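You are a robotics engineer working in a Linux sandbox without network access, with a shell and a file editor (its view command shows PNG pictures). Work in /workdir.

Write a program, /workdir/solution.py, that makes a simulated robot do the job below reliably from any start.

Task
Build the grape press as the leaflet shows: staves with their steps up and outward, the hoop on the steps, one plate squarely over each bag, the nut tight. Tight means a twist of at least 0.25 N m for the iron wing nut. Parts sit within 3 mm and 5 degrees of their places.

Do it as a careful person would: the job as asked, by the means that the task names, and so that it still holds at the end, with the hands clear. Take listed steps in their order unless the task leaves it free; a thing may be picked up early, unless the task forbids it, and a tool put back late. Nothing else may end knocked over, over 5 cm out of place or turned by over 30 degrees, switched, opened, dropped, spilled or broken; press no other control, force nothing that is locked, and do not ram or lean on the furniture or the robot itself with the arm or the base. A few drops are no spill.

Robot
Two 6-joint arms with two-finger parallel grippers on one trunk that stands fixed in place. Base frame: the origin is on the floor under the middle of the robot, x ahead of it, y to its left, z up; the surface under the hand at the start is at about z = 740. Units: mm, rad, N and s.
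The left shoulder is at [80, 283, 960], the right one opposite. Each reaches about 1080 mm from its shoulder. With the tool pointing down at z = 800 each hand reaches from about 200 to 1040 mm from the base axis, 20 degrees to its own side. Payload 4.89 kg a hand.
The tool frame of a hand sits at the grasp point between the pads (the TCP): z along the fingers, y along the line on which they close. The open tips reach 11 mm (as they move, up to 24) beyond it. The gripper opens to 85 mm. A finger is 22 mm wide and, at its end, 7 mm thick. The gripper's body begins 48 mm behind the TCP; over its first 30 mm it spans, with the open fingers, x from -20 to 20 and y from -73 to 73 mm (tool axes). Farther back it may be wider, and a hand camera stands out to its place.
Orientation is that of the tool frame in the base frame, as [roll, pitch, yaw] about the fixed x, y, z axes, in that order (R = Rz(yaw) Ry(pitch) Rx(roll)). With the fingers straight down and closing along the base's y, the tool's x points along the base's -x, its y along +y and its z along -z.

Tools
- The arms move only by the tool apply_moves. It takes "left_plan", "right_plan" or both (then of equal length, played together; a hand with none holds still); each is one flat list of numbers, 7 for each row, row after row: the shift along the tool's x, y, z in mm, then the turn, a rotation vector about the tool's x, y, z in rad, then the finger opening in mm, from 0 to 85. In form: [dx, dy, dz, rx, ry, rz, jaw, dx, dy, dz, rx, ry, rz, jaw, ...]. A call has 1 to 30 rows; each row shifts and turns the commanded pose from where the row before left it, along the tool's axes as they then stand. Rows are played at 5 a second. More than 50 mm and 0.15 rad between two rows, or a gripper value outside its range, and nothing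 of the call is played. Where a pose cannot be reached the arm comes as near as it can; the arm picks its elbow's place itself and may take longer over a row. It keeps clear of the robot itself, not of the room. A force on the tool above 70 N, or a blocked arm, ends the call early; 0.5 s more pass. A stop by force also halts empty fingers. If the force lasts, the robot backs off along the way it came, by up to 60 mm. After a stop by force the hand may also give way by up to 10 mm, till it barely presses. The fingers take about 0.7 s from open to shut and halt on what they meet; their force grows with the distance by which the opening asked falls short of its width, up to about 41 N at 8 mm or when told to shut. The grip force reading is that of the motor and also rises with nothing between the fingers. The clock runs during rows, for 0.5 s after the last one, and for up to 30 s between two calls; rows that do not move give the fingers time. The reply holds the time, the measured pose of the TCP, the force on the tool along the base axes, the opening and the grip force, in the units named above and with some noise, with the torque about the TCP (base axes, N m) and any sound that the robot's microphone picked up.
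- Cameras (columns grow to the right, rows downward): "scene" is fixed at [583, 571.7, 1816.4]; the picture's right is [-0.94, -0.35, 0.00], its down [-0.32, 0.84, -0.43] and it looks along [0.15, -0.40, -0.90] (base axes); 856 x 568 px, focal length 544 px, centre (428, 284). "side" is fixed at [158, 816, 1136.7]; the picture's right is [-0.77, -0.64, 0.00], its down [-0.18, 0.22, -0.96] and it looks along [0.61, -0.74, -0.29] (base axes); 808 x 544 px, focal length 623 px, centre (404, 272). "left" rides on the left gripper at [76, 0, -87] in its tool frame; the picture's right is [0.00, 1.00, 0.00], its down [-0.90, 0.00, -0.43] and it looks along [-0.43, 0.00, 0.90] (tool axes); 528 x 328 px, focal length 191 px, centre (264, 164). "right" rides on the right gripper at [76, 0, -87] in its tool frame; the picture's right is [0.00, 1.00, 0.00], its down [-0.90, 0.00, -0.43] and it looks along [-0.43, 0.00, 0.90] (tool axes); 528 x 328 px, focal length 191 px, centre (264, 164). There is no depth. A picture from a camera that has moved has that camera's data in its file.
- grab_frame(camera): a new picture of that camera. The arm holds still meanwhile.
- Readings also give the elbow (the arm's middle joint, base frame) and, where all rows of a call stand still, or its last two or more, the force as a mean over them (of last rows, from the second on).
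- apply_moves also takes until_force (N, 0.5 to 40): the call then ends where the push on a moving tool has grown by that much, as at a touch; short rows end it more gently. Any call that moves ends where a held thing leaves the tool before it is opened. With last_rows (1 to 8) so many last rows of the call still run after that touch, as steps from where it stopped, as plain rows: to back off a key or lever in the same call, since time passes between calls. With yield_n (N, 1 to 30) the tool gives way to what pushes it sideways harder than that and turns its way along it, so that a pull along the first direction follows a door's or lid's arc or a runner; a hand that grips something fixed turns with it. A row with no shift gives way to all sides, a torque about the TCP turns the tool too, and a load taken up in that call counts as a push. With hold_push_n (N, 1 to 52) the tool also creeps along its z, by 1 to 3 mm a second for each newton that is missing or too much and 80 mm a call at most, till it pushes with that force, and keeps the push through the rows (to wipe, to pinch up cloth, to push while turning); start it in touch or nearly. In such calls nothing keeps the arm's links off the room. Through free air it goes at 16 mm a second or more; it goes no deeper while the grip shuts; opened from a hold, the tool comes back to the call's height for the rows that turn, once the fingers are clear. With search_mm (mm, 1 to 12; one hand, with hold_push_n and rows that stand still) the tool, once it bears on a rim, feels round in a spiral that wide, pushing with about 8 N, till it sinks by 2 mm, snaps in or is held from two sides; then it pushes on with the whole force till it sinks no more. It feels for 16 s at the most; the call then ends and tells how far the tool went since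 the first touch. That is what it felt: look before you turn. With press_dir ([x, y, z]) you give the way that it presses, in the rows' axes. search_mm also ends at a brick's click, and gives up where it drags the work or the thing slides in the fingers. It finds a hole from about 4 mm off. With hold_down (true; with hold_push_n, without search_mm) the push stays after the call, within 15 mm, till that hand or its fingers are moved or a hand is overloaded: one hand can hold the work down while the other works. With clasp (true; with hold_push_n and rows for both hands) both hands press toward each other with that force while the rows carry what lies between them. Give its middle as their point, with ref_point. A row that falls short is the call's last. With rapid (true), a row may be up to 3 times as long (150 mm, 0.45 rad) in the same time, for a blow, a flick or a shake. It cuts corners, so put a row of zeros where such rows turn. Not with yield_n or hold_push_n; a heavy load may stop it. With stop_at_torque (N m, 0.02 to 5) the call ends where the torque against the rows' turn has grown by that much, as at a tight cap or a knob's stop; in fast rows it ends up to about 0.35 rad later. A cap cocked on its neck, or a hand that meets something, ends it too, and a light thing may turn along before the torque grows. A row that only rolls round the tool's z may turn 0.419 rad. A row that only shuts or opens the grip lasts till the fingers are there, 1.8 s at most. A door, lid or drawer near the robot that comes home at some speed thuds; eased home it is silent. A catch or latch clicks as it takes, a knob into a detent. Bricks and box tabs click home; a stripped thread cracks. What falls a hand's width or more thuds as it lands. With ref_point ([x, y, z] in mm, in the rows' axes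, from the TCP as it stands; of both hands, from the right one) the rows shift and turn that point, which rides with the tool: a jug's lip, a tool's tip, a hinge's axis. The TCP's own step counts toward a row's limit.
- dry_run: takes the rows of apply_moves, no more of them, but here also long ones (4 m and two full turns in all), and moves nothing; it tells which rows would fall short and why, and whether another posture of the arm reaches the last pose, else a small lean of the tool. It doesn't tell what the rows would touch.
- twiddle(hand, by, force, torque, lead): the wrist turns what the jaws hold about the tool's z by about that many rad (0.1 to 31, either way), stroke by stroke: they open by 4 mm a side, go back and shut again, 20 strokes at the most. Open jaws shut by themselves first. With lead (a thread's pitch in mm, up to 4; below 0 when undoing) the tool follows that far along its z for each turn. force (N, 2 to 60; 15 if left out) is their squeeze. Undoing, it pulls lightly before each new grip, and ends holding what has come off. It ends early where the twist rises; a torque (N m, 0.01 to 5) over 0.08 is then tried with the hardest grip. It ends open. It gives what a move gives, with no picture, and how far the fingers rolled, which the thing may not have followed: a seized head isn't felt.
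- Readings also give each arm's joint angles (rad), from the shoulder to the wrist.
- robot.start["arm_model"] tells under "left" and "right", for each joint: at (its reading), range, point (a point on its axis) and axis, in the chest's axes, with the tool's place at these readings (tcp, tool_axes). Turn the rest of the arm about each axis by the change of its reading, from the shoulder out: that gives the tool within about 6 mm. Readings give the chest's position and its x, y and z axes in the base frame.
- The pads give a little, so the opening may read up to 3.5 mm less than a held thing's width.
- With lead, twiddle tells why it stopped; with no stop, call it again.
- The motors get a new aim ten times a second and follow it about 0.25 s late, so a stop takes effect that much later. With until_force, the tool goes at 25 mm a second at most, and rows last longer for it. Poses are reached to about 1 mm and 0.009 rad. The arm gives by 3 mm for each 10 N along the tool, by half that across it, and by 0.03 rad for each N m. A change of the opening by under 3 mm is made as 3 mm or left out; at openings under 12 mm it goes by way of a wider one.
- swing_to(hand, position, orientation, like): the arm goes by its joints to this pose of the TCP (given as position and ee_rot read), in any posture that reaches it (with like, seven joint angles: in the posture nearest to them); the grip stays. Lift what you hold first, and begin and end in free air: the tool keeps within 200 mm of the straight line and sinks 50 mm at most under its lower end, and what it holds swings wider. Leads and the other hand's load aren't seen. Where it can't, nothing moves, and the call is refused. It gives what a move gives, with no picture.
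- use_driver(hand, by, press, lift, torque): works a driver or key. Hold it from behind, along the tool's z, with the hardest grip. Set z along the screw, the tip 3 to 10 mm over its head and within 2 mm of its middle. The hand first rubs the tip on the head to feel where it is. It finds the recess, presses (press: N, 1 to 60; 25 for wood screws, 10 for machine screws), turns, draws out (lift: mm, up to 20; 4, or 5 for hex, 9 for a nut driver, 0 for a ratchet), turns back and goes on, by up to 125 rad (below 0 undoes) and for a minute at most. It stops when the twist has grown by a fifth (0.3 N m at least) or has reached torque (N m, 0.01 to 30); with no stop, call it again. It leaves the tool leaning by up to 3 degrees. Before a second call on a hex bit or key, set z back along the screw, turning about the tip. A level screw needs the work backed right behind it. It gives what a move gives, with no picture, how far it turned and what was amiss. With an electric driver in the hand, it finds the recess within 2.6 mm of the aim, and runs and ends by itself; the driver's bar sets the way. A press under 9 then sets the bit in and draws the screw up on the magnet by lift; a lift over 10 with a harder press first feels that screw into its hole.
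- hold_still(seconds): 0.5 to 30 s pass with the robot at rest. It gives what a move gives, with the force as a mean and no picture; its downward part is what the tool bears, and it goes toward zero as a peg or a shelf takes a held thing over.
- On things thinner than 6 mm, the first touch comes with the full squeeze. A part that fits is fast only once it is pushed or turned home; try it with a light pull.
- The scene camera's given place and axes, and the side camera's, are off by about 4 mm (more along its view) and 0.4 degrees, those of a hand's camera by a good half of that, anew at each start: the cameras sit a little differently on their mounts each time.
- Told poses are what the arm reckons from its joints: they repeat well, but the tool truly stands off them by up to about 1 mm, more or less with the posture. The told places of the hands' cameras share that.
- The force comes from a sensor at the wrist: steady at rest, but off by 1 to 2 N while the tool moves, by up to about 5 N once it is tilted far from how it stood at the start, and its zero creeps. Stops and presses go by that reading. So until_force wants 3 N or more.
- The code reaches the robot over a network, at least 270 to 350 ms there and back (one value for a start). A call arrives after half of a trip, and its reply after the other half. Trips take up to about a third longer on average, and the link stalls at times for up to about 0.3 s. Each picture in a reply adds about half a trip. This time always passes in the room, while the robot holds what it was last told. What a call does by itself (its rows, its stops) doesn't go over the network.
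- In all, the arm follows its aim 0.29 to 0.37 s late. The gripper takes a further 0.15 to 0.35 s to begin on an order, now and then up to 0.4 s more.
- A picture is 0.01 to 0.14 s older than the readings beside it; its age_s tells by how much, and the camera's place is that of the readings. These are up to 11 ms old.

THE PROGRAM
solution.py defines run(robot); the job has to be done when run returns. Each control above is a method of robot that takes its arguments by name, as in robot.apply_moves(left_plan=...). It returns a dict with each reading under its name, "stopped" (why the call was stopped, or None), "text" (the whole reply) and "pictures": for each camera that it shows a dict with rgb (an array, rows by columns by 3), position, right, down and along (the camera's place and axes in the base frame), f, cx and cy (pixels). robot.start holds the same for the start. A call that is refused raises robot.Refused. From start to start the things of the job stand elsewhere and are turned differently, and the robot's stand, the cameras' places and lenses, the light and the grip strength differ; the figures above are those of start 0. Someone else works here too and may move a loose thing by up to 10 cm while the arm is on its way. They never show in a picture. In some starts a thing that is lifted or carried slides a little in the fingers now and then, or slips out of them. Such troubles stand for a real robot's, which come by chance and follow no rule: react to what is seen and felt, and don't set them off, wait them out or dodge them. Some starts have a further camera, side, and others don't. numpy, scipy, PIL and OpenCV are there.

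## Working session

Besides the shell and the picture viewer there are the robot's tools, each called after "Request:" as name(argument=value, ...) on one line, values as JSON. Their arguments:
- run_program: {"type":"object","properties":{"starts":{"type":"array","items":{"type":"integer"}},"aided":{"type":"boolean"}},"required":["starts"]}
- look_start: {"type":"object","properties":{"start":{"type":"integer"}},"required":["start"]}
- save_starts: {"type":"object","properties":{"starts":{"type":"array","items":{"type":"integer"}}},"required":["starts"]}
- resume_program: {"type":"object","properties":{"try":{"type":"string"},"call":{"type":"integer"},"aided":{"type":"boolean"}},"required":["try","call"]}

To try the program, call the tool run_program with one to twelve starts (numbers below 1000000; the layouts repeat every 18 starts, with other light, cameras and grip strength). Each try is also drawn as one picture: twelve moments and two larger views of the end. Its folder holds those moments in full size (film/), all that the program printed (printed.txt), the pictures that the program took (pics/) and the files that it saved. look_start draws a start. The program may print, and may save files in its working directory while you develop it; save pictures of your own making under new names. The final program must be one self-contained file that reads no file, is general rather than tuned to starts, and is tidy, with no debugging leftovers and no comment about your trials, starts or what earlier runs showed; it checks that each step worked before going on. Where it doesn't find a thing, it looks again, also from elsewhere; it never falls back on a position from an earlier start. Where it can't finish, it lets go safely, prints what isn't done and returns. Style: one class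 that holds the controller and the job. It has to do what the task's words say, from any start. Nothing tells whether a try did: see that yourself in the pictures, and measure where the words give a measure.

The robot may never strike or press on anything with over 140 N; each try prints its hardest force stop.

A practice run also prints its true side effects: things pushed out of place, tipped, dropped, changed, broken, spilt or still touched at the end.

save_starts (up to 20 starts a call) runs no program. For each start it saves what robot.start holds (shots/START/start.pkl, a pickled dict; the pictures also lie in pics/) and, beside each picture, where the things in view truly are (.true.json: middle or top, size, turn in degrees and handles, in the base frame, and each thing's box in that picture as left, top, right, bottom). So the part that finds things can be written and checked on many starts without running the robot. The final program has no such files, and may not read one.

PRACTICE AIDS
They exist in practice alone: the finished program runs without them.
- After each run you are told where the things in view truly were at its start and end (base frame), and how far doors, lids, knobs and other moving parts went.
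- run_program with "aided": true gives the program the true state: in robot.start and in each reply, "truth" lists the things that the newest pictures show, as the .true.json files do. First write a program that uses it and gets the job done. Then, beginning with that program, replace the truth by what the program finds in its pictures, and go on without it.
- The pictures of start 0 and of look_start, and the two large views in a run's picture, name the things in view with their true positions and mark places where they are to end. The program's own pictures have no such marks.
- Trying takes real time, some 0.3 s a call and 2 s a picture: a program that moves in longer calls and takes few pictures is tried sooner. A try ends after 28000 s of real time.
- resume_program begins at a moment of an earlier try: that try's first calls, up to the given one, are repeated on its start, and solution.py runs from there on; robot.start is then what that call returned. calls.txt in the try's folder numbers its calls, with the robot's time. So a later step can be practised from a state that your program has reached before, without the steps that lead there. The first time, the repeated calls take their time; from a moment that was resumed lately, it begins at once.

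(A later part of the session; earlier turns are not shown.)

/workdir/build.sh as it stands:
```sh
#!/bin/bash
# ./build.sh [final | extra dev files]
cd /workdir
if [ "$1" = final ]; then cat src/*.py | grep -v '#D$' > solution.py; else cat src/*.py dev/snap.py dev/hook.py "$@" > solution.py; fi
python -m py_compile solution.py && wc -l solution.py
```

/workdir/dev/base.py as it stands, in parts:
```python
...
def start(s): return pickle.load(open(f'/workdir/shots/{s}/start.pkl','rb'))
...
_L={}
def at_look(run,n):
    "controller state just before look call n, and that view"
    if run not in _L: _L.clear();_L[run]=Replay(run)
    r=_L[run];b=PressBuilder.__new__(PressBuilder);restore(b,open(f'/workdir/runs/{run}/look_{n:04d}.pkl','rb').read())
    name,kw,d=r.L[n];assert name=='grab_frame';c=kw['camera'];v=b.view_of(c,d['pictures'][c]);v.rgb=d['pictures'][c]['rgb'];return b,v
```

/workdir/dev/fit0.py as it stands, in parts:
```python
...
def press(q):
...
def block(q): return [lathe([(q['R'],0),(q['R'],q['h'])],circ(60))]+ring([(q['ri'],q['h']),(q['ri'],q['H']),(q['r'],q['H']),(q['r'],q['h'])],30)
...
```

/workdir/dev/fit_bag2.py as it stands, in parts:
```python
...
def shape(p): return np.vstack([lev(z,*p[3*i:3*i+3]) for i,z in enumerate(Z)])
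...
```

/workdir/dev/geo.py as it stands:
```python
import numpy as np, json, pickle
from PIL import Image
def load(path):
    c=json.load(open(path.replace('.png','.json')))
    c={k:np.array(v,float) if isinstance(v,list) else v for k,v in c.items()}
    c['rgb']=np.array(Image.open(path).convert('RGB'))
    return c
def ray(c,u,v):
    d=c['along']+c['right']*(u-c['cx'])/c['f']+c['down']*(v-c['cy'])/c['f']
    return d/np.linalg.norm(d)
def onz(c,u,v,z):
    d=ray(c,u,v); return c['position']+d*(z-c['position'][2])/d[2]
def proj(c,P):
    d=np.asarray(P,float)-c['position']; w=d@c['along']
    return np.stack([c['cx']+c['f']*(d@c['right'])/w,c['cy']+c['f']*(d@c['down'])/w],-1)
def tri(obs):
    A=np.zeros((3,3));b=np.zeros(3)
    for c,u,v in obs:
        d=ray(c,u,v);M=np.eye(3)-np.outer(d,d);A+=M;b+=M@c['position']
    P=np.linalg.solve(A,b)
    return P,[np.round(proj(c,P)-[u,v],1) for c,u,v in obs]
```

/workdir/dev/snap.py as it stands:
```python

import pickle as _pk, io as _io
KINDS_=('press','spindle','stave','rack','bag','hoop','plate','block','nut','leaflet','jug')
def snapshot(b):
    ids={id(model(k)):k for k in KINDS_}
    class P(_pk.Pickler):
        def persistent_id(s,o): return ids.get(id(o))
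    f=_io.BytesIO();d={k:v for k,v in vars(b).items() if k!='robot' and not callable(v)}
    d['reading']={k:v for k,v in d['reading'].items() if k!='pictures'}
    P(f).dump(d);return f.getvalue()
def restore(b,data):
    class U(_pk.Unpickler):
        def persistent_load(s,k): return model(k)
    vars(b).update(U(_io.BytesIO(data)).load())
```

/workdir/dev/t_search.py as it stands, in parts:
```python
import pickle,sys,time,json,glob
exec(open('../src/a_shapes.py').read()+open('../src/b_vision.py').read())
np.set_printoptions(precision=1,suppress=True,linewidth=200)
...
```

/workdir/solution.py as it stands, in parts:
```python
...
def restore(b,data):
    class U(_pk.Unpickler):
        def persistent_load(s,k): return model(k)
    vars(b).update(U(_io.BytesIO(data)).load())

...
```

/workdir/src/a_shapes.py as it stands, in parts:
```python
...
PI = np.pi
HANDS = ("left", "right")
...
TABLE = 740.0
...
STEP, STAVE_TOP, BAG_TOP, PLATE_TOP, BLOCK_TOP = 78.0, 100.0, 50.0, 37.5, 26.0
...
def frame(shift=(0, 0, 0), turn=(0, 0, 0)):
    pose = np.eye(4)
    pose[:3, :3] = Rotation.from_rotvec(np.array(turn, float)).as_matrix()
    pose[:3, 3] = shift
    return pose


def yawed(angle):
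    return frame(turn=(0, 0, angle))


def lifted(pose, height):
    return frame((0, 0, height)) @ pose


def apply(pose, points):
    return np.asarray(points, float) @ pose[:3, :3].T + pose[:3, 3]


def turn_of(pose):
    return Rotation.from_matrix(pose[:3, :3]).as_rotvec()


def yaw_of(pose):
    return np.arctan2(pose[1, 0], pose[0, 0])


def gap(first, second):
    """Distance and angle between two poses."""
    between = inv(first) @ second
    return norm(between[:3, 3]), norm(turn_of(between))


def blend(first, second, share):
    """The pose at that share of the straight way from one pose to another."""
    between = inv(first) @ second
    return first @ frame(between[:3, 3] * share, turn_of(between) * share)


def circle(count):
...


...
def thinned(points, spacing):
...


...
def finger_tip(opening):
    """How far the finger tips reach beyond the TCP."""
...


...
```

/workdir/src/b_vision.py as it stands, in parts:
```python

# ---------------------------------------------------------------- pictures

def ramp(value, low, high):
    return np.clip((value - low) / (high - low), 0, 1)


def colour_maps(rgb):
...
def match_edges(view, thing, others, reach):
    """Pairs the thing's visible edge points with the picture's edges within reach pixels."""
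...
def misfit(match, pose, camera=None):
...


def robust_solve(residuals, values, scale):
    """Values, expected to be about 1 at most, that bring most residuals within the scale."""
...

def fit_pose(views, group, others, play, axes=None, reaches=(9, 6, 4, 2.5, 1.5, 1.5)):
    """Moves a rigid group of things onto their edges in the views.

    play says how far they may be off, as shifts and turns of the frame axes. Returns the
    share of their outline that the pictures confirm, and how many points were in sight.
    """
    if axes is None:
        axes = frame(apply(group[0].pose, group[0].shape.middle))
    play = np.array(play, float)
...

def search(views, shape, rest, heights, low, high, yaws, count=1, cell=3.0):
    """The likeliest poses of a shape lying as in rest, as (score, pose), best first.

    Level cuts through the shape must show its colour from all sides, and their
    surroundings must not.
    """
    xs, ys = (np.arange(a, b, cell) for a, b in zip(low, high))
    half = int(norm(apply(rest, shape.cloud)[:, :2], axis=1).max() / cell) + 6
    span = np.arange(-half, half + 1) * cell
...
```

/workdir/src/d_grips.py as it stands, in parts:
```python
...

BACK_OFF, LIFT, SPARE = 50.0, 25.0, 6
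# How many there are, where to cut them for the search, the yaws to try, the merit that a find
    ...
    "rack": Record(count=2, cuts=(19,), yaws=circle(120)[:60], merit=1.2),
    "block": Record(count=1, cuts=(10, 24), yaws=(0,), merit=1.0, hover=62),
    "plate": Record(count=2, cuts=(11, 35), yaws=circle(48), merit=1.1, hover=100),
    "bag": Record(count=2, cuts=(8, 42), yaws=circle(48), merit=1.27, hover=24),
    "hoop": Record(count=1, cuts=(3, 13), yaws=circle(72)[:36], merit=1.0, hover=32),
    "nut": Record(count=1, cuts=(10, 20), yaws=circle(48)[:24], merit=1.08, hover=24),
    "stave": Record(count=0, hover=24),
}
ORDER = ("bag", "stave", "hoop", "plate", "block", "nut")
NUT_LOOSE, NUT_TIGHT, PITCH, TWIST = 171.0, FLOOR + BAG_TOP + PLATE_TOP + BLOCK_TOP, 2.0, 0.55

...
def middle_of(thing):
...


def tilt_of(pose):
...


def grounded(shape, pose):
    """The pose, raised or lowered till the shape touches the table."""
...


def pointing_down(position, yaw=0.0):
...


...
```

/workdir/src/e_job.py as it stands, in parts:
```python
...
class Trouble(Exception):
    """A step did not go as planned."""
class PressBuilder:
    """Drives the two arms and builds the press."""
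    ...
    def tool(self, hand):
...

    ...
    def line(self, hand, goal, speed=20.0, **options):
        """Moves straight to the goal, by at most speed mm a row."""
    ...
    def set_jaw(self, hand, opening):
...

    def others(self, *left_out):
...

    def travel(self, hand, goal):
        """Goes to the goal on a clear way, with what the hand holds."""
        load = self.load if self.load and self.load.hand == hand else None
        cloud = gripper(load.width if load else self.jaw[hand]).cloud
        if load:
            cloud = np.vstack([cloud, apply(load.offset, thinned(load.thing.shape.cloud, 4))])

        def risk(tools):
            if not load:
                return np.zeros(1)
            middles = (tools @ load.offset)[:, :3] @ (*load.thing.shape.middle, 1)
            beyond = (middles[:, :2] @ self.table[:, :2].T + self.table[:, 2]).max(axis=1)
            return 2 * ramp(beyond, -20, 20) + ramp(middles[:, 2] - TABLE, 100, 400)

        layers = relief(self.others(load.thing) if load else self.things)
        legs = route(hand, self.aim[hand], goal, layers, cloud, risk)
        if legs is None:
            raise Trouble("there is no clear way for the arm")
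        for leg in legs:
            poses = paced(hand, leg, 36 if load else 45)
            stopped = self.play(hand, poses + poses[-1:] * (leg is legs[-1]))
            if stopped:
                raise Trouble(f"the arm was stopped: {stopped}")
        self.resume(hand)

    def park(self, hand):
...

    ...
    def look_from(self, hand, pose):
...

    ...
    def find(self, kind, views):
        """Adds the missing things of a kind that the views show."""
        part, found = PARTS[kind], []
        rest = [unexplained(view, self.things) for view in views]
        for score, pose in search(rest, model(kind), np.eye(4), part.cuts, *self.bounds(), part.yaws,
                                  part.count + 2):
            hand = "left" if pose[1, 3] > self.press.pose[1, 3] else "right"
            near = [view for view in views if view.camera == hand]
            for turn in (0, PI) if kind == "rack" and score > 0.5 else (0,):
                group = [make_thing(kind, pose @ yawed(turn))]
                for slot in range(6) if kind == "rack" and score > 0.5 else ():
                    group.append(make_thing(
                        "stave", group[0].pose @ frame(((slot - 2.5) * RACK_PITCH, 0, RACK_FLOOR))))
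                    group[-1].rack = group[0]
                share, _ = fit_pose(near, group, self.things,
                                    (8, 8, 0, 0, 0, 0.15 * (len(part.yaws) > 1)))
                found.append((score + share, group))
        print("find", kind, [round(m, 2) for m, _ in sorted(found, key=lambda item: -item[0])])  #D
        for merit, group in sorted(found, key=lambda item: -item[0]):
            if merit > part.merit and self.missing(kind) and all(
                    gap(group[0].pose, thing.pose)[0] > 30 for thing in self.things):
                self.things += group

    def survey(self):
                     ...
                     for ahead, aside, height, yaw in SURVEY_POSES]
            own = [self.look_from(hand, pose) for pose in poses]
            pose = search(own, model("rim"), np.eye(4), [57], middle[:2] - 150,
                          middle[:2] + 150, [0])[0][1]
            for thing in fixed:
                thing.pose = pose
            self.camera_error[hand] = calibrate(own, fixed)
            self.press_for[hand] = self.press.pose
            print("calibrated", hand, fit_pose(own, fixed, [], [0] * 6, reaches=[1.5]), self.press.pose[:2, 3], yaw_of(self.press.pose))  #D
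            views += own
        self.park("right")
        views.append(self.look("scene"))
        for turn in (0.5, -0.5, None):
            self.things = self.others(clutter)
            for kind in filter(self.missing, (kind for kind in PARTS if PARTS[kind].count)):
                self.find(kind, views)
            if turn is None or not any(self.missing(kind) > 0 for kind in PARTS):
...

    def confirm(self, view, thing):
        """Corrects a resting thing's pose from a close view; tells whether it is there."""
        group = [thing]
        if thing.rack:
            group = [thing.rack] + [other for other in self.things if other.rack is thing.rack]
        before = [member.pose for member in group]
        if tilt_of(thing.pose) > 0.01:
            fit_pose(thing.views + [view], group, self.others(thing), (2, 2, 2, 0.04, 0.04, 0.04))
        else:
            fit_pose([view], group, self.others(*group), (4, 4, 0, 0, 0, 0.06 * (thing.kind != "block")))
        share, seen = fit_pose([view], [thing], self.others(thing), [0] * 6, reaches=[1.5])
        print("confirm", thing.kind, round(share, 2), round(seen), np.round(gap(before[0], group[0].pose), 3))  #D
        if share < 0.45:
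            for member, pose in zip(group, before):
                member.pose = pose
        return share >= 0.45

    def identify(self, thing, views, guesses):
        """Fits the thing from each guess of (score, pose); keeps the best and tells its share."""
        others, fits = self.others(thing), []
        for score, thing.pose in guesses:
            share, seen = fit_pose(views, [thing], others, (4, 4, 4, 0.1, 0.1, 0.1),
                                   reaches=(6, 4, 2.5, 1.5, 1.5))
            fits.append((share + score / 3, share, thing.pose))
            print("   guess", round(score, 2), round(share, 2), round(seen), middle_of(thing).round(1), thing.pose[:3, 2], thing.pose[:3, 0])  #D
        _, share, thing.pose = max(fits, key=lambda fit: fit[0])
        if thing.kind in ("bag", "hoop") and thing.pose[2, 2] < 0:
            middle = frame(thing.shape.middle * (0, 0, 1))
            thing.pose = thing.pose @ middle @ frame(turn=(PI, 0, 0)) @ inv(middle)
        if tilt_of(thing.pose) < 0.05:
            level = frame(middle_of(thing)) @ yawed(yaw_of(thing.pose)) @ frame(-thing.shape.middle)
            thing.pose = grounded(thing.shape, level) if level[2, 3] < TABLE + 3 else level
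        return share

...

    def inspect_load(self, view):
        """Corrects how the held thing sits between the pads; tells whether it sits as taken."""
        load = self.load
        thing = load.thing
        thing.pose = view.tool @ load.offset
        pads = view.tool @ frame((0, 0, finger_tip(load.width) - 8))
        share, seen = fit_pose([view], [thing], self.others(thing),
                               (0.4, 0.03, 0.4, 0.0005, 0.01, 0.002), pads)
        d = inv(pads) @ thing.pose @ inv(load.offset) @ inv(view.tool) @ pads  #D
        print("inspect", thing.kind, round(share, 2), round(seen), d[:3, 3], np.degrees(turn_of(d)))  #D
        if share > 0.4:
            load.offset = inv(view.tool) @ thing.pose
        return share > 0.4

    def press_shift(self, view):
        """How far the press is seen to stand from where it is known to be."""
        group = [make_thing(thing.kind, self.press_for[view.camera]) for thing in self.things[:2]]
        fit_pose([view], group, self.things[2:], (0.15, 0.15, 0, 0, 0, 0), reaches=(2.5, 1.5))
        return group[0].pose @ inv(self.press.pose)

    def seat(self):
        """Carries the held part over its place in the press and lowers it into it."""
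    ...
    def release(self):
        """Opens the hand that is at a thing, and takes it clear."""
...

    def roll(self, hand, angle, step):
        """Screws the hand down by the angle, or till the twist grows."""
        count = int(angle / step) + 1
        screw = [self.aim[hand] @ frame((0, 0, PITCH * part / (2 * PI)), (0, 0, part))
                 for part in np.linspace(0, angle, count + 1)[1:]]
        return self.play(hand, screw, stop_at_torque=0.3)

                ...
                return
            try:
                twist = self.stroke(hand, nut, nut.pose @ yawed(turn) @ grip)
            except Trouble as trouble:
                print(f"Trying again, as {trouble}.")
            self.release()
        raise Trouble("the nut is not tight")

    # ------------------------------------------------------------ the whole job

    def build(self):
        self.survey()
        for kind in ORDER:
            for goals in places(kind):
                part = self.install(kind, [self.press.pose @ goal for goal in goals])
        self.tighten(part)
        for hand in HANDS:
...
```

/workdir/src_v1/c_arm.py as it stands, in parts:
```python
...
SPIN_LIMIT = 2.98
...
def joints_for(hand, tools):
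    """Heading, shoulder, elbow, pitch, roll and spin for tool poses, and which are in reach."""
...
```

View /workdir/pics/m.png

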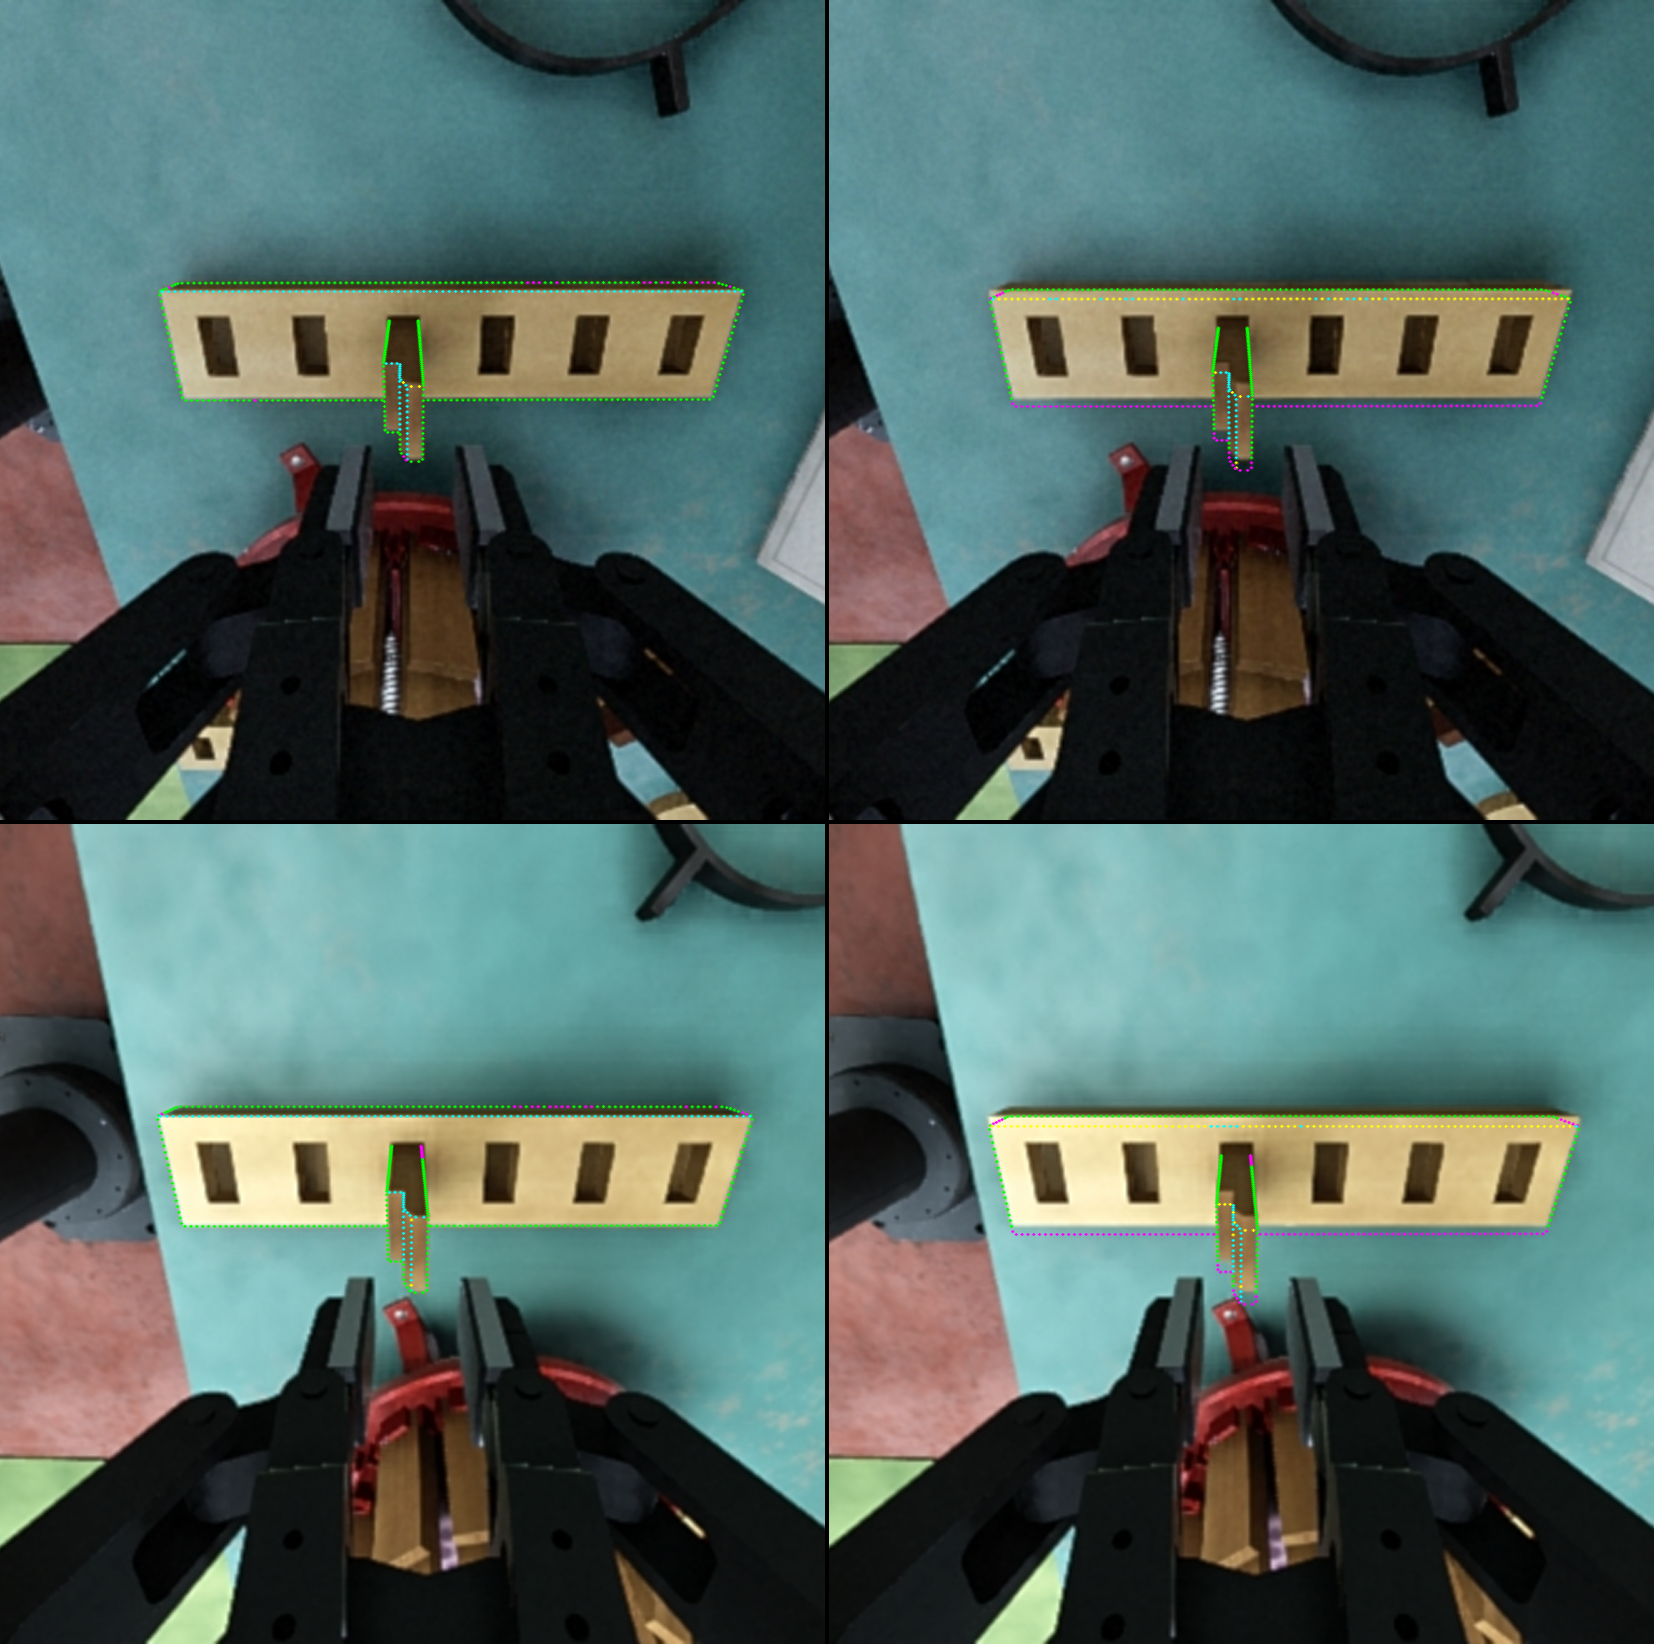

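```bash
cd /workdir && python - <<'E'
p='src/b_vision.py';s=open(p).read()
a=s.index('def fit_pose');b=s.index('def search')
s=s[:a]+'''def fit_pose(views, group, others, play, axes=None, reaches=WIDE):
    """Moves a rigid group of things onto their edges in the views, and rates the fit.

    play says how far they may be off, as shifts and turns of the frame axes. The rating
    holds the share of the outline and of all edges that the pictures confirm.
    """
    if axes is None:
        axes = frame(apply(group[0].pose, group[0].shape.middle))
    play = np.array(play, float)
    loose = np.flatnonzero(play)
    starts = {id(thing): inv(axes) @ thing.pose for thing in group}

    def moved(values):
        change = np.zeros(6)
        change[loose] = values * play[loose]
        return axes @ frame(change[:3], change[3:])

    def residuals(values):
        pose = moved(values)
        return np.concatenate([misfit(m, pose @ starts[id(m.thing)]) for m in matches])

    values = np.zeros(len(loose))
    for reach in reaches:
        matches = [match_edges(view, thing, others + [t for t in group if t is not thing], reach)
                   for view in views for thing in group]
        matches = [match for match in matches if match]
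        if not matches:
            return Record(share=0.0, merit=0.0, seen=0.0)
        if len(loose):
            values = robust_solve(residuals, values, reach / 3.5)
        for thing in group:
            thing.pose = moved(values) @ starts[id(thing)]
    cover, outline, hit = (np.concatenate([getattr(match, name) for match in matches])
                           for name in ("cover", "outline", "hit"))
    return Record(share=cover @ (hit & outline) / (cover @ outline + 15),
                  merit=cover @ hit / (cover.sum() + 15), seen=cover @ outline)


def best_fit(views, group, others, play, tries, axes=None):
    """Fits the group from several tries of (move, reaches, bonus), and keeps the best."""
    before, fits = [thing.pose for thing in group], []
    for move, reaches, bonus in tries:
        for thing, pose in zip(group, before):
            thing.pose = move @ pose
        fits.append(fit_pose(views, group, others, play, axes, reaches))
        fits[-1].merit += bonus
        fits[-1].poses = [thing.pose for thing in group]
    best = max(fits, key=lambda fit: fit.merit)
    for thing, pose in zip(group, best.poses):
        thing.pose = pose
    best.fits = fits  #D
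    return best


'''+s[b:]
s=s.replace('''# ---------------------------------------------------------------- pictures
''','''# ---------------------------------------------------------------- pictures

# How many pixels away an edge is looked for, round by round of a fit.
WIDE, NEAR, FINE = (9, 6, 4, 2.5, 1.5, 1.5), (6, 4, 2.5, 1.5, 1.5), (2.5, 1.5, 1.5)

''')
open(p,'w').write(s)
E
cat > dev/t_slide.py <<'E'
exec(open('/workdir/dev/base.py').read())
for run in sys.argv[1:]:
    print(run)
    for f in sorted(glob.glob(f'/workdir/runs/{run}/look_*.pkl')):
        n=int(f[-8:-4]);b=PressBuilder.__new__(PressBuilder);restore(b,open(f,'rb').read())
        if not b.load: continue
        b,v=at_look(run,n);load=b.load;t=load.thing;t.pose=p0=v.tool@load.offset;c=middle_of(t)
        tr=_L[run].L[n][2].get('truth',[]);x=min(tr,key=lambda x:norm(np.array(x['centre'])-c));d=np.array(x['centre'])-c
        pads=v.tool@frame((0,0,finger_tip(load.width)-8))
        tries=[(frame((0,0,-s)),FINE,0) for s in range(0,17,2)]
        r=best_fit([v],[t],b.others(t),(0.4,0.03,0.6,0.0005,0.01,0.002),tries,pads)
        print(f"{n:4d} {t.kind[:2]} true {d.round(1) if norm(d)<30 else ''} got {(middle_of(t)-c).round(1)} sh {r.share:.2f}",' '.join(f'{q.merit*100:.0f}' for q in r.fits))
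E
cd dev; python t_slide.py 016_start3 016_start4
```

```text
016_start3
  40 ba true [0.9 0.7 0.9] got [-0.  -0.1  0.2] sh 0.71 71 71 43 29 31 37 43 28 22
  59 ba true [-0.7 -0.3  0.6] got [-0.  -0.1  0.4] sh 0.73 73 72 49 32 42 43 47 23 18
  77 st true [ 0.1 -0.1  0.2] got [-0.1 -0.4 -1.7] sh 0.83 81 84 84 71 69 68 64 63 62
  92 st true [-0.2  0.2 -0.5] got [-0.   0.  -0.3] sh 0.84 85 84 79 78 78 69 67 64 64
 108 st true [ -1.2   0.5 -10.3] got [  0.3   0.3 -13.8] sh 0.60 59 56 55 57 56 52 60 63 62
 113 st true [ -1.1  -0.1 -10.1] got [ -0.2  -0.2 -12.3] sh 0.82 72 70 74 77 78 80 84 83 82
 141 st true [-0.  -0.1 -0.1] got [0.1 0.  0. ] sh 0.83 83 79 79 78 67 65 62 62 61
 158 st true [ 0.8  0.2 -0.3] got [ 0.1 -0.1 -0. ] sh 0.67 69 65 63 65 63 56 56 57 54
 174 st true [-0.6  0.4 -1.3] got [ 0.2  0.1 -3.9] sh 0.84 79 85 85 84 79 72 66 65 65
 190 st true [0.4 0.6 0.3] got [ 0.1 -0.  -0.2] sh 0.83 84 84 79 79 72 68 66 65 65
 214 st true [-0.6  0.1 -0.3] got [ 0.2 -0.1 -1.9] sh 0.84 83 83 81 78 68 66 64 62 62
 230 st true [ 0.3  0.2 -0.1] got [-0.  -0.  -0.3] sh 0.76 78 76 71 65 66 64 59 57 55
 246 st true [-0.7  0.3  0.6] got [-0.1  0.1 -0.2] sh 0.84 85 83 79 80 72 65 62 61 62
 262 st true [ 0.2 -0.2 -2.8] got [-0.3 -0.3 -4. ] sh 0.69 65 64 72 66 62 63 61 56 53
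 279 st true [-0.6 -0.6  0.1] got [ 0.2 -0.8 -1.6] sh 0.72 69 72 66 54 50 47 46 46 45
 296 st true [ 0.9 -0.2  0.3] got [-0.  -0.1 -0.3] sh 0.67 68 67 66 57 57 55 54 49 48
 313 ho true [0.8 0.4 0.9] got [-0.2 -0.3 -0. ] sh 0.75 83 83 36 29 28 11 33 33 34
 353 pl true  got [ 0.   0.7 -0.4] sh 0.77 78 77 48 32 25 33 37 35 24
 370 pl true [-1.  -0.5  0.3] got [-0.  -0.5 -0.3] sh 0.76 82 77 70 67 54 36 29 27 30
 386 bl true  got [-0.1 -0.  -0.4] sh 0.86 87 87 87 35 40 44 35 43 41
 402 nu true  got [ 0.1 -0.   0.2] sh 0.66 70 69 34 22 25 23 29 24 21
016_start4
  41 ba true [ 0.1 -0.1  0.3] got [0.  0.  0.4] sh 0.78 78 72 52 29 34 33 31 23 13
  60 ba true [ 1.4 -2.  -0.9] got [ 0.   0.2 -0. ] sh 0.55 55 52 49 43 44 35 31 32 36
  83 ba true [-1.1  0.2 -0.7] got [-0.  -0.4 -1.9] sh 0.63 59 63 58 36 26 40 42 37 18
  99 st true [0.4 0.3 0.1] got [-0.1 -0.2 -0.1] sh 0.83 82 81 76 75 75 67 65 63 60
 116 st true [ 0.5 -0.1 -0.2] got [ 0.  -0.2 -0.1] sh 0.83 82 80 76 75 66 63 63 61 61
 132 st true [ 0.4 -0.1 -0.3] got [ 0.  0. -0.] sh 0.84 84 82 79 80 71 69 66 61 59
 148 st true [ 1.4  0.2 -4.3] got [ 0.2 -0.2 -4. ] sh 0.82 77 78 83 78 78 77 67 62 61
 164 st true [0.6 0.4 0.2] got [ 0.1  0.  -1.8] sh 0.84 82 84 80 79 78 68 65 63 61
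 180 st true [ 1.1  0.4 -0.1] got [ 0.3 -0.1  0.1] sh 0.83 82 79 73 76 66 64 63 60 58
 204 st true [ 0.2 -0.2 -3.4] got [ 0.4 -0.1 -5.9] sh 0.83 81 82 81 82 79 77 74 66 65
 221 st true [0.4 0.2 0. ] got [0.2 0.1 0. ] sh 0.50 52 48 45 42 38 34 37 36 31
 237 st true [ 0.6 -0.6  0.2] got [-0.  -0.  -0.1] sh 0.80 81 81 81 78 75 67 63 60 59
 253 st true [ 0.2 -0.1  0.1] got [-0.2 -0.2 -0.2] sh 0.66 69 67 60 59 56 56 55 52 49
 270 st true [ 1.1 -0.1  0. ] got [ 0.  -0.2 -0.2] sh 0.74 76 76 72 64 60 59 56 55 54
 287 st true [ 0.1 -0.4 -0.4] got [ 0.   0.1 -0.2] sh 0.59 63 62 62 56 55 56 57 53 51
 304 ho true [ 0.4 -0.2  0.5] got [-0.3 -0.1  0.1] sh 0.73 82 82 37 23 19 9 29 29 29
 320 pl true  got [ 0.   0.6 -1.3] sh 0.75 74 77 60 32 22 22 36 30 28
 337 pl true [-1.   0.2  0.9] got [-0.  -0.1 -1.4] sh 0.65 66 73 64 62 56 26 19 14 14
 353 bl true  got [-0.5  0.  -0.5] sh 0.84 82 82 63 31 35 32 32 30 28
 369 nu true  got [-0.2 -0.  -0.1] sh 0.73 79 77 44 31 28 24 28 21 19
```

```bash
cd /workdir && python - <<'E'
p='src/b_vision.py';s=open(p).read()
s=s.replace('''def best_fit(views, group, others, play, tries, axes=None):
    """Fits the group from several tries of (move, reaches, bonus), and keeps the best."""''','''def best_fit(views, group, others, tries, axes=None):
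    """Fits the group in several tries of (first move, play, reaches, bonus); keeps the best."""''')
s=s.replace("for move, reaches, bonus in tries:","for move, play, reaches, bonus in tries:")
s+='''

def about(axes, shift=(0, 0, 0), turn=(0, 0, 0)):
    """The move that shifts and turns along the given axes."""
    return axes @ frame(shift, turn) @ inv(axes)
''' if False else ''
open(p,'w').write(s)
p='src/a_shapes.py';s=open(p).read()
s=s.replace('''def apply(pose, points):''','''def about(axes, shift=(0, 0, 0), turn=(0, 0, 0)):
    """The move that shifts along and turns about the given axes."""
    return axes @ frame(shift, turn) @ inv(axes)


def apply(pose, points):''')
open(p,'w').write(s)

p='src/e_job.py';s=open(p).read()
a=s.index('    def confirm(');b=s.index('        if thing.kind in ("bag", "hoop") and')
s=s[:a]+'''    def confirm(self, view, thing):
        """Corrects a resting thing's pose from a close view; tells whether it is there."""
        group, views, play = [thing], [view], (3, 3, 0, 0, 0, 0.06 * (thing.kind != "block"))
        if thing.rack:
            group = [thing.rack] + [other for other in self.things if other.rack is thing.rack]
        if tilt_of(thing.pose) > 0.01:
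            views, play = thing.views + views, (2, 2, 2, 0.04, 0.04, 0.04)
        before = [member.pose for member in group]
        tries = [(np.eye(4), play, FINE, 0.03), (np.eye(4), play, WIDE, 0)]
        tries += [(frame(3.5 * yawed(angle)[:3, 0]), play, FINE, 0) for angle in circle(4)]
        best_fit(views, group, self.others(*group), tries)
        fit = fit_pose([view], [thing], self.others(thing), [0] * 6, reaches=[1.5])
        print("confirm", thing.kind, round(fit.share, 2), round(fit.merit, 2), round(fit.seen), np.round(gap(before[0], group[0].pose), 3))  #D
        if fit.share < 0.45:
            for member, pose in zip(group, before):
                member.pose = pose
        return fit.share >= 0.45

    def identify(self, thing, views, guesses):
        """Fits the thing from each guess of (score, pose); keeps the best and tells its share."""
        play = (4, 4, 4, 0.1, 0.1, 0.1)
        tries = [(pose @ inv(thing.pose), play, NEAR, score / 3) for score, pose in guesses]
        fit = best_fit(views, [thing], self.others(thing), tries)
        for f, (score, _) in sorted(zip(fit.fits, guesses), key=lambda f: -f[0].merit)[:6]: print("   guess", np.round([score, f.share, f.merit, f.seen], 2), apply(f.poses[0], thing.shape.middle).round(1), f.poses[0][:3, 2], f.poses[0][:3, 0])  #D
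'''+s[b:]
s=s.replace('''            thing.pose = grounded(thing.shape, level) if level[2, 3] < TABLE + 3 else level
        return share''','''            thing.pose = grounded(thing.shape, level) if level[2, 3] < TABLE + 3 else level
        return fit.share''')
s=s.replace('''                share, _ = fit_pose(near, group, self.things,
                                    (8, 8, 0, 0, 0, 0.15 * (len(part.yaws) > 1)))
                found.append((score + share, group))''','''                play = (8, 8, 0, 0, 0, 0.15 * (len(part.yaws) > 1))
                found.append((score + fit_pose(near, group, self.things, play).share, group))''')
s=s.replace('fit_pose(own, fixed, [], [0] * 6, reaches=[1.5]), self','round(fit_pose(own, fixed, [], [0] * 6, reaches=[1.5]).share, 2), self')
a=s.index('    def inspect_load(');b=s.index('    def press_shift')
s=s[:a]+'''    def inspect_load(self, view):
        """Corrects how the held thing sits between the pads; tells whether it was made out."""
        load = self.load
        thing = load.thing
        thing.pose = view.tool @ load.offset
        pads = view.tool @ frame((0, 0, finger_tip(load.width) - 8))
        firm, slack = (0.4, 0.03, 0.6, 0.0005, 0.01, 0.002), (3, 0.2, 3, 0.02, 0.08, 0.04)
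        tries = [(frame((0, 0, -drop)), firm, FINE, 0.04 * (drop == 0)) for drop in range(0, 18, 3)]
        tries += [(about(pads, turn=(0, turn, 0)), slack, WIDE, -0.06) for turn in (0, -0.15, 0.15)]
        fit = best_fit([view], [thing], self.others(thing), tries, pads)
        d = inv(pads) @ thing.pose @ inv(load.offset) @ inv(view.tool) @ pads  #D
        print("inspect", thing.kind, round(fit.share, 2), round(fit.seen), d[:3, 3], np.degrees(turn_of(d)), " ".join(f"{q.merit*100:.0f}" for q in fit.fits))  #D
        if fit.share > 0.4:
            load.offset = inv(view.tool) @ thing.pose
        return fit.share > 0.4

'''+s[b:]
open(p,'w').write(s)
E
cat > dev/t_slide.py <<'E'
exec(open('/workdir/dev/base.py').read())
import io,contextlib
for run in sys.argv[1:]:
    print(run)
    for f in sorted(glob.glob(f'/workdir/runs/{run}/look_*.pkl')):
        n=int(f[-8:-4]);b=PressBuilder.__new__(PressBuilder);restore(b,open(f,'rb').read())
        if not b.load: continue
        b,v=at_look(run,n);load=b.load;t=load.thing;t.pose=p0=v.tool@load.offset;c=middle_of(t)
        tr=_L[run].L[n][2].get('truth',[]);x=min(tr,key=lambda x:norm(np.array(x['centre'])-c));d=np.array(x['centre'])-c
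        o=io.StringIO()
        with contextlib.redirect_stdout(o): b.inspect_load(v)
        e=middle_of(t)-c
        if norm(e)>1.2 or 1.7<norm(d)<30: print(f"{n:4d} true {d.round(1) if norm(d)<30 else ''} got {e.round(1)}",o.getvalue()[8:-1])
E
cd dev; (python t_slide.py 016_start3 016_start4 > /tmp/p1.txt & python t_slide.py 016_start7 016_start8 > /tmp/p2.txt; wait); cat /tmp/p1.txt /tmp/p2.txt
```

```text
016_start3
 108 true [ -1.2   0.5 -10.3] got [-1.  -0.2 -4.9] stave 0.84 80 [-0.2   0.06  4.87] [-0.82  1.52  1.02] 63 56 57 57 60 62 78 68 77
 113 true [ -1.1  -0.1 -10.1] got [  0.4   0.4 -14.8] stave 0.83 75 [-0.44  0.1  14.82] [-0.01 -0.29  0.05] 76 72 77 78 84 84 74 67 75
 158 true [ 0.8  0.2 -0.3] got [ 1.  -0.8 -2.1] stave 0.82 79 [-1.84 -0.09  2.15] [-0.32  0.59 -2.17] 73 66 65 55 56 54 76 77 76
 174 true [-0.6  0.4 -1.3] got [ 0.1  0.  -3.1] stave 0.84 77 [0.03 0.01 3.07] [ 0.   -0.15 -0.02] 83 85 84 77 66 62 77 73 78
 262 true [ 0.2 -0.2 -2.8] got [-0.1 -0.2 -3.2] stave 0.68 51 [-0.04  0.    3.19] [-0.   -0.24  0.03] 69 71 66 61 61 54 61 63 59
016_start4
  60 true [ 1.4 -2.  -0.9] got [ 0.9 -1.5  1.2] bag 0.69 71 [ 1.7   0.04 -0.74] [ 0.13  0.37 -2.49] 59 46 43 36 31 32 63 58 55
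 148 true [ 1.4  0.2 -4.3] got [-0.2  0.2 -0.3] stave 0.79 77 [ 0.14 -0.01  0.27] [ 0.01  0.25 -0.04] 81 80 78 77 67 61 77 77 77
 204 true [ 0.2 -0.2 -3.4] got [-0.3  0.1 -0.3] stave 0.83 77 [0.09 0.   0.28] [-0.    0.29  0.01] 85 82 82 79 74 65 76 68 75
 221 true [0.4 0.2 0. ] got [-2.6 -0.2  0.2] stave 0.74 51 [ 0.29 -0.15 -0.06] [ 0.5  -4.1  -1.77] 56 45 42 37 37 34 64 67 65
016_start7
 258 true [ 1.   3.9 -0.5] got [ 0.1  0.3 -0.1] stave 0.66 50 [ 0.15 -0.01  0.05] [ 0.    0.18 -0.02] 69 61 66 60 56 50 65 66 57
 263 true [0.1 4.  0. ] got [ 0.1  0.3 -0. ] stave 0.64 49 [ 0.15 -0.01  0.03] [ 0.    0.21 -0.02] 67 62 65 66 62 55 66 66 50
016_start8
 255 true [1.1 4.5 0. ] got [ 0.1  0.4 -9.1] stave 0.63 50 [ 0.3  -0.04  9.06] [ 0.    0.22 -0.01] 59 57 61 64 56 48 52 56 46
 260 true [1.3 4.5 0. ] got [ 0.1  0.5 -6.2] stave 0.72 50 [ 0.39 -0.03  6.16] [ 0.    0.25 -0.02] 71 71 75 75 67 60 69 71 57
```

```bash
cd /workdir && python - <<'E'
p='src/d_grips.py';s=open(p).read()
s=s.replace("BACK_OFF, LIFT, SPARE = 50.0, 25.0, 6","BACK_OFF, LIFT, SPARE, SAG = 50.0, 32.0, 6, 10.0")
for a,b in (("hover=62","hover=72"),("hover=100","hover=110"),("1.27, hover=24","1.27, hover=34"),("hover=32","hover=42"),("1.08, hover=24","1.08, hover=34"),("count=0, hover=24","count=0, hover=35")):
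    assert a in s,a;s=s.replace(a,b)
s=s.replace("PLATE_TOP + BLOCK_TOP, 2.0, 0.55","PLATE_TOP + BLOCK_TOP, 2.0, 0.5")
open(p,'w').write(s)
p='src/e_job.py';s=open(p).read()
s=s.replace('''            cloud = np.vstack([cloud, apply(load.offset, thinned(load.thing.shape.cloud, 4))])
''','''            cloud = np.vstack([cloud, apply(load.offset @ frame((0, 0, -SAG)),
                                            thinned(load.thing.shape.cloud, 4))])
''')
s=s.replace('''        thing.pose = view.tool @ load.offset
        pads =''','''        thing.pose = taken = view.tool @ load.offset
        pads =''')
s=s.replace('''        tries += [(about(pads, turn=(0, turn, 0)), slack, WIDE, -0.06) for turn in (0, -0.15, 0.15)]
''','''        # The camera looks along a held stave, and tells little of it.
        trust, turns = (0.6, ()) if thing.kind == "stave" else (1, (0, -0.15, 0.15))
        tries += [(about(pads, turn=(0, turn, 0)), slack, WIDE, -0.06) for turn in turns]
''')
s=s.replace("load.offset = inv(view.tool) @ thing.pose\n        return fit.share","load.offset = inv(view.tool) @ blend(taken, thing.pose, trust)\n        return fit.share")
a=s.index('    def roll(');b=s.index('    # ------------------------------------------------------------ the whole job')
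s=s[:a]+'''    def screw(self, hand, angle, step, **options):
        """Turns the hand by the angle, by at most step a row, and follows the thread."""
        parts = np.linspace(0, angle, int(angle / step) + 2)[1:]
        self.play(hand, [self.aim[hand] @ frame((0, 0, PITCH * part / (2 * PI)), (0, 0, part))
                         for part in parts], **options)

    def stroke(self, hand, nut, tool):
        """Grips the nut and turns it by up to half a turn; tells the twist that it reached."""
        def spin():
            return joints_for(hand, [self.aim[hand]])[0][0, 5]

        def twist():
            return self.reading[hand + "_wrist_torque"][2] - at_rest

        self.line(hand, lifted(tool, 30))
        self.move = Record(hand=hand, thing=nut, opening=42)
        if self.line(hand, tool, until_force=6):
            raise Trouble("the fingers met something on the way to the nut")
        at_rest = self.reading[hand + "_wrist_torque"][2]
        if not 27 < self.set_jaw(hand, 0) < 35:
            raise Trouble("the fingers did not close on the nut")
        offset, height = inv(self.tool(hand)) @ nut.pose, nut.pose[2, 3] - TABLE
        if height > NUT_LOOSE - 1.5:
            self.line(hand, lifted(tool, -1.5))
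        end = max(spin() - PI, -SPIN_LIMIT)
        step, limit = (0.4, 0.3) if height > NUT_TIGHT + 2.5 else (0.11, 0.15)
        self.screw(hand, spin() - end, step, stop_at_torque=limit)
        print("twist", round(twist(), 2), "spin", round(spin(), 2))  #D
        while spin() > end + 0.02 and twist() < TWIST:
            self.screw(hand, min(0.07, spin() - end), 0.04)
            print("twist", round(twist(), 2), "spin", round(spin(), 2))  #D
        turned = self.tool(hand) @ offset
        nut.pose = frame((*nut.pose[:2, 3], turned[2, 3]), (0, 0, yaw_of(turned)))
        return twist()

    def tighten(self, nut):
        """Turns the nut down the spindle till it is tight on the block."""
        grip = pointing_down((0, 0, 7 + finger_tip(32)), PI / 2)
        over = pointing_down(self.press.pose[:3, 3] + (0, 0, NUT_LOOSE + 80))
        hand = max(HANDS, key=lambda hand: joints_for(hand, [over])[0][0, 2])
        nut.pose = frame((*self.press_for[hand][:2, 3], nut.pose[2, 3]), (0, 0, yaw_of(nut.pose)))

        def wound_back():
            tools = [nut.pose @ yawed(turn) @ grip for turn in (0, PI)]
            joints, fine = joints_for(hand, tools)
            return tools[np.where(fine, joints[:, 5], -PI).argmax()]

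        twist = 0.0
        for _ in range(26):
            self.jaw[hand] = 42
            view = self.look_from(hand, lifted(wound_back(), 38))
            tries = [(about(nut.pose, turn=(0, 0, turn)), (0, 0, 2, 0, 0, 0.2), NEAR, 0)
                     for turn in circle(20)[:10]]
            fit = best_fit([view], [nut], self.others(nut), tries, nut.pose)
            print("nut", round(fit.share, 2), round(nut.pose[2, 3] - TABLE, 2), round(np.degrees(yaw_of(nut.pose))))  #D
            if twist >= TWIST and nut.pose[2, 3] < TABLE + NUT_TIGHT + 2:
                return
            try:
                if gap(self.aim[hand], wound_back())[1] > 0.3:
                    self.travel(hand, lifted(wound_back(), 38))
                twist = self.stroke(hand, nut, wound_back())
            except Trouble as trouble:
                print(f"Trying again, as {trouble}.")
            if self.move:
                self.release()
        raise Trouble("the nut is not tight")

'''+s[b:]
open(p,'w').write(s)
E
cat > dev/x_drop.py <<'E'

# ---- injected slips, for practising the recovery
DROP=dict(bag=0.5,stave=0.3,hoop=0.5,plate=0.5,block=0.5,nut=0.5)
def dev_run(robot):
    b=PressBuilder(robot);rng=np.random.default_rng(int(abs(robot.start['left_position'][0])*10+_time.time())%100000)
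    st=dict(left=None);pick,play,seat=b.pick,b.play,b.seat
    def my_seat():
        if rng.random()<DROP[b.load.thing.kind] and getattr(b.load.thing,'drops',0)<1:
            st['left']=rng.uniform(0.05,1.0);st['rows']=None
            # count the rows of the carry
            rows=[];b.play=lambda h,p,**o:rows.extend(p);aim=dict(b.aim);res=b.resume;b.resume=lambda h:None
            b.travel(b.load.hand,lifted(b.load.goal,b.load.rise)@inv(b.load.offset));b.play=play;b.resume=res;b.aim=aim
            k=max(1,int(len(rows)*st['left']));h=b.load.hand;b.load.thing.drops=1
            play(h,rows[:k-1]);load,b.load=b.load,None;b.jaw[h]=min(load.width+8,85);play(h,rows[k-1:k]*1);b.jaw[h]=0;play(h,[b.aim[h]])
            load.thing.pose=b.tool(h)@load.offset
            print('The dev drop',load.thing.kind,f'{k}/{len(rows)} at',(middle_of(load.thing)-b.press.pose[:3,3]).round())
            raise Trouble('dev drop')
        return seat()
    b.seat=my_seat
    b.build()
    if globals().get('TEST_NUT'): test_nut(b)
def test_nut(b):
    nut=[t for t in b.things if t.kind=='nut'][0];grip=pointing_down((0,0,7+finger_tip(32)),PI/2)
    over=pointing_down(b.press.pose[:3,3]+(0,0,250));h=max(HANDS,key=lambda h:joints_for(h,[over])[0][0,2])
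    tool=min([nut.pose@yawed(a)@grip for a in (0,PI)],key=lambda t:abs(joints_for(h,[t])[0][0,5]))
    b.jaw[h]=42;b.travel(h,lifted(tool,38));b.line(h,tool,until_force=6);z=b.reading[h+'_wrist_torque'][2];b.set_jaw(h,0);o=[]
    for i in range(8): b.play(h,[b.aim[h]@yawed(0.012)]);o.append(round(b.reading[h+'_wrist_torque'][2]-z,2))
    print('The nut test forward',o)
    b.set_jaw(h,42);b.line(h,lifted(b.aim[h],50));b.park(h)
TEST_NUT=1
E
./build.sh dev/x_drop.py
```

```text
1636 solution.py
```

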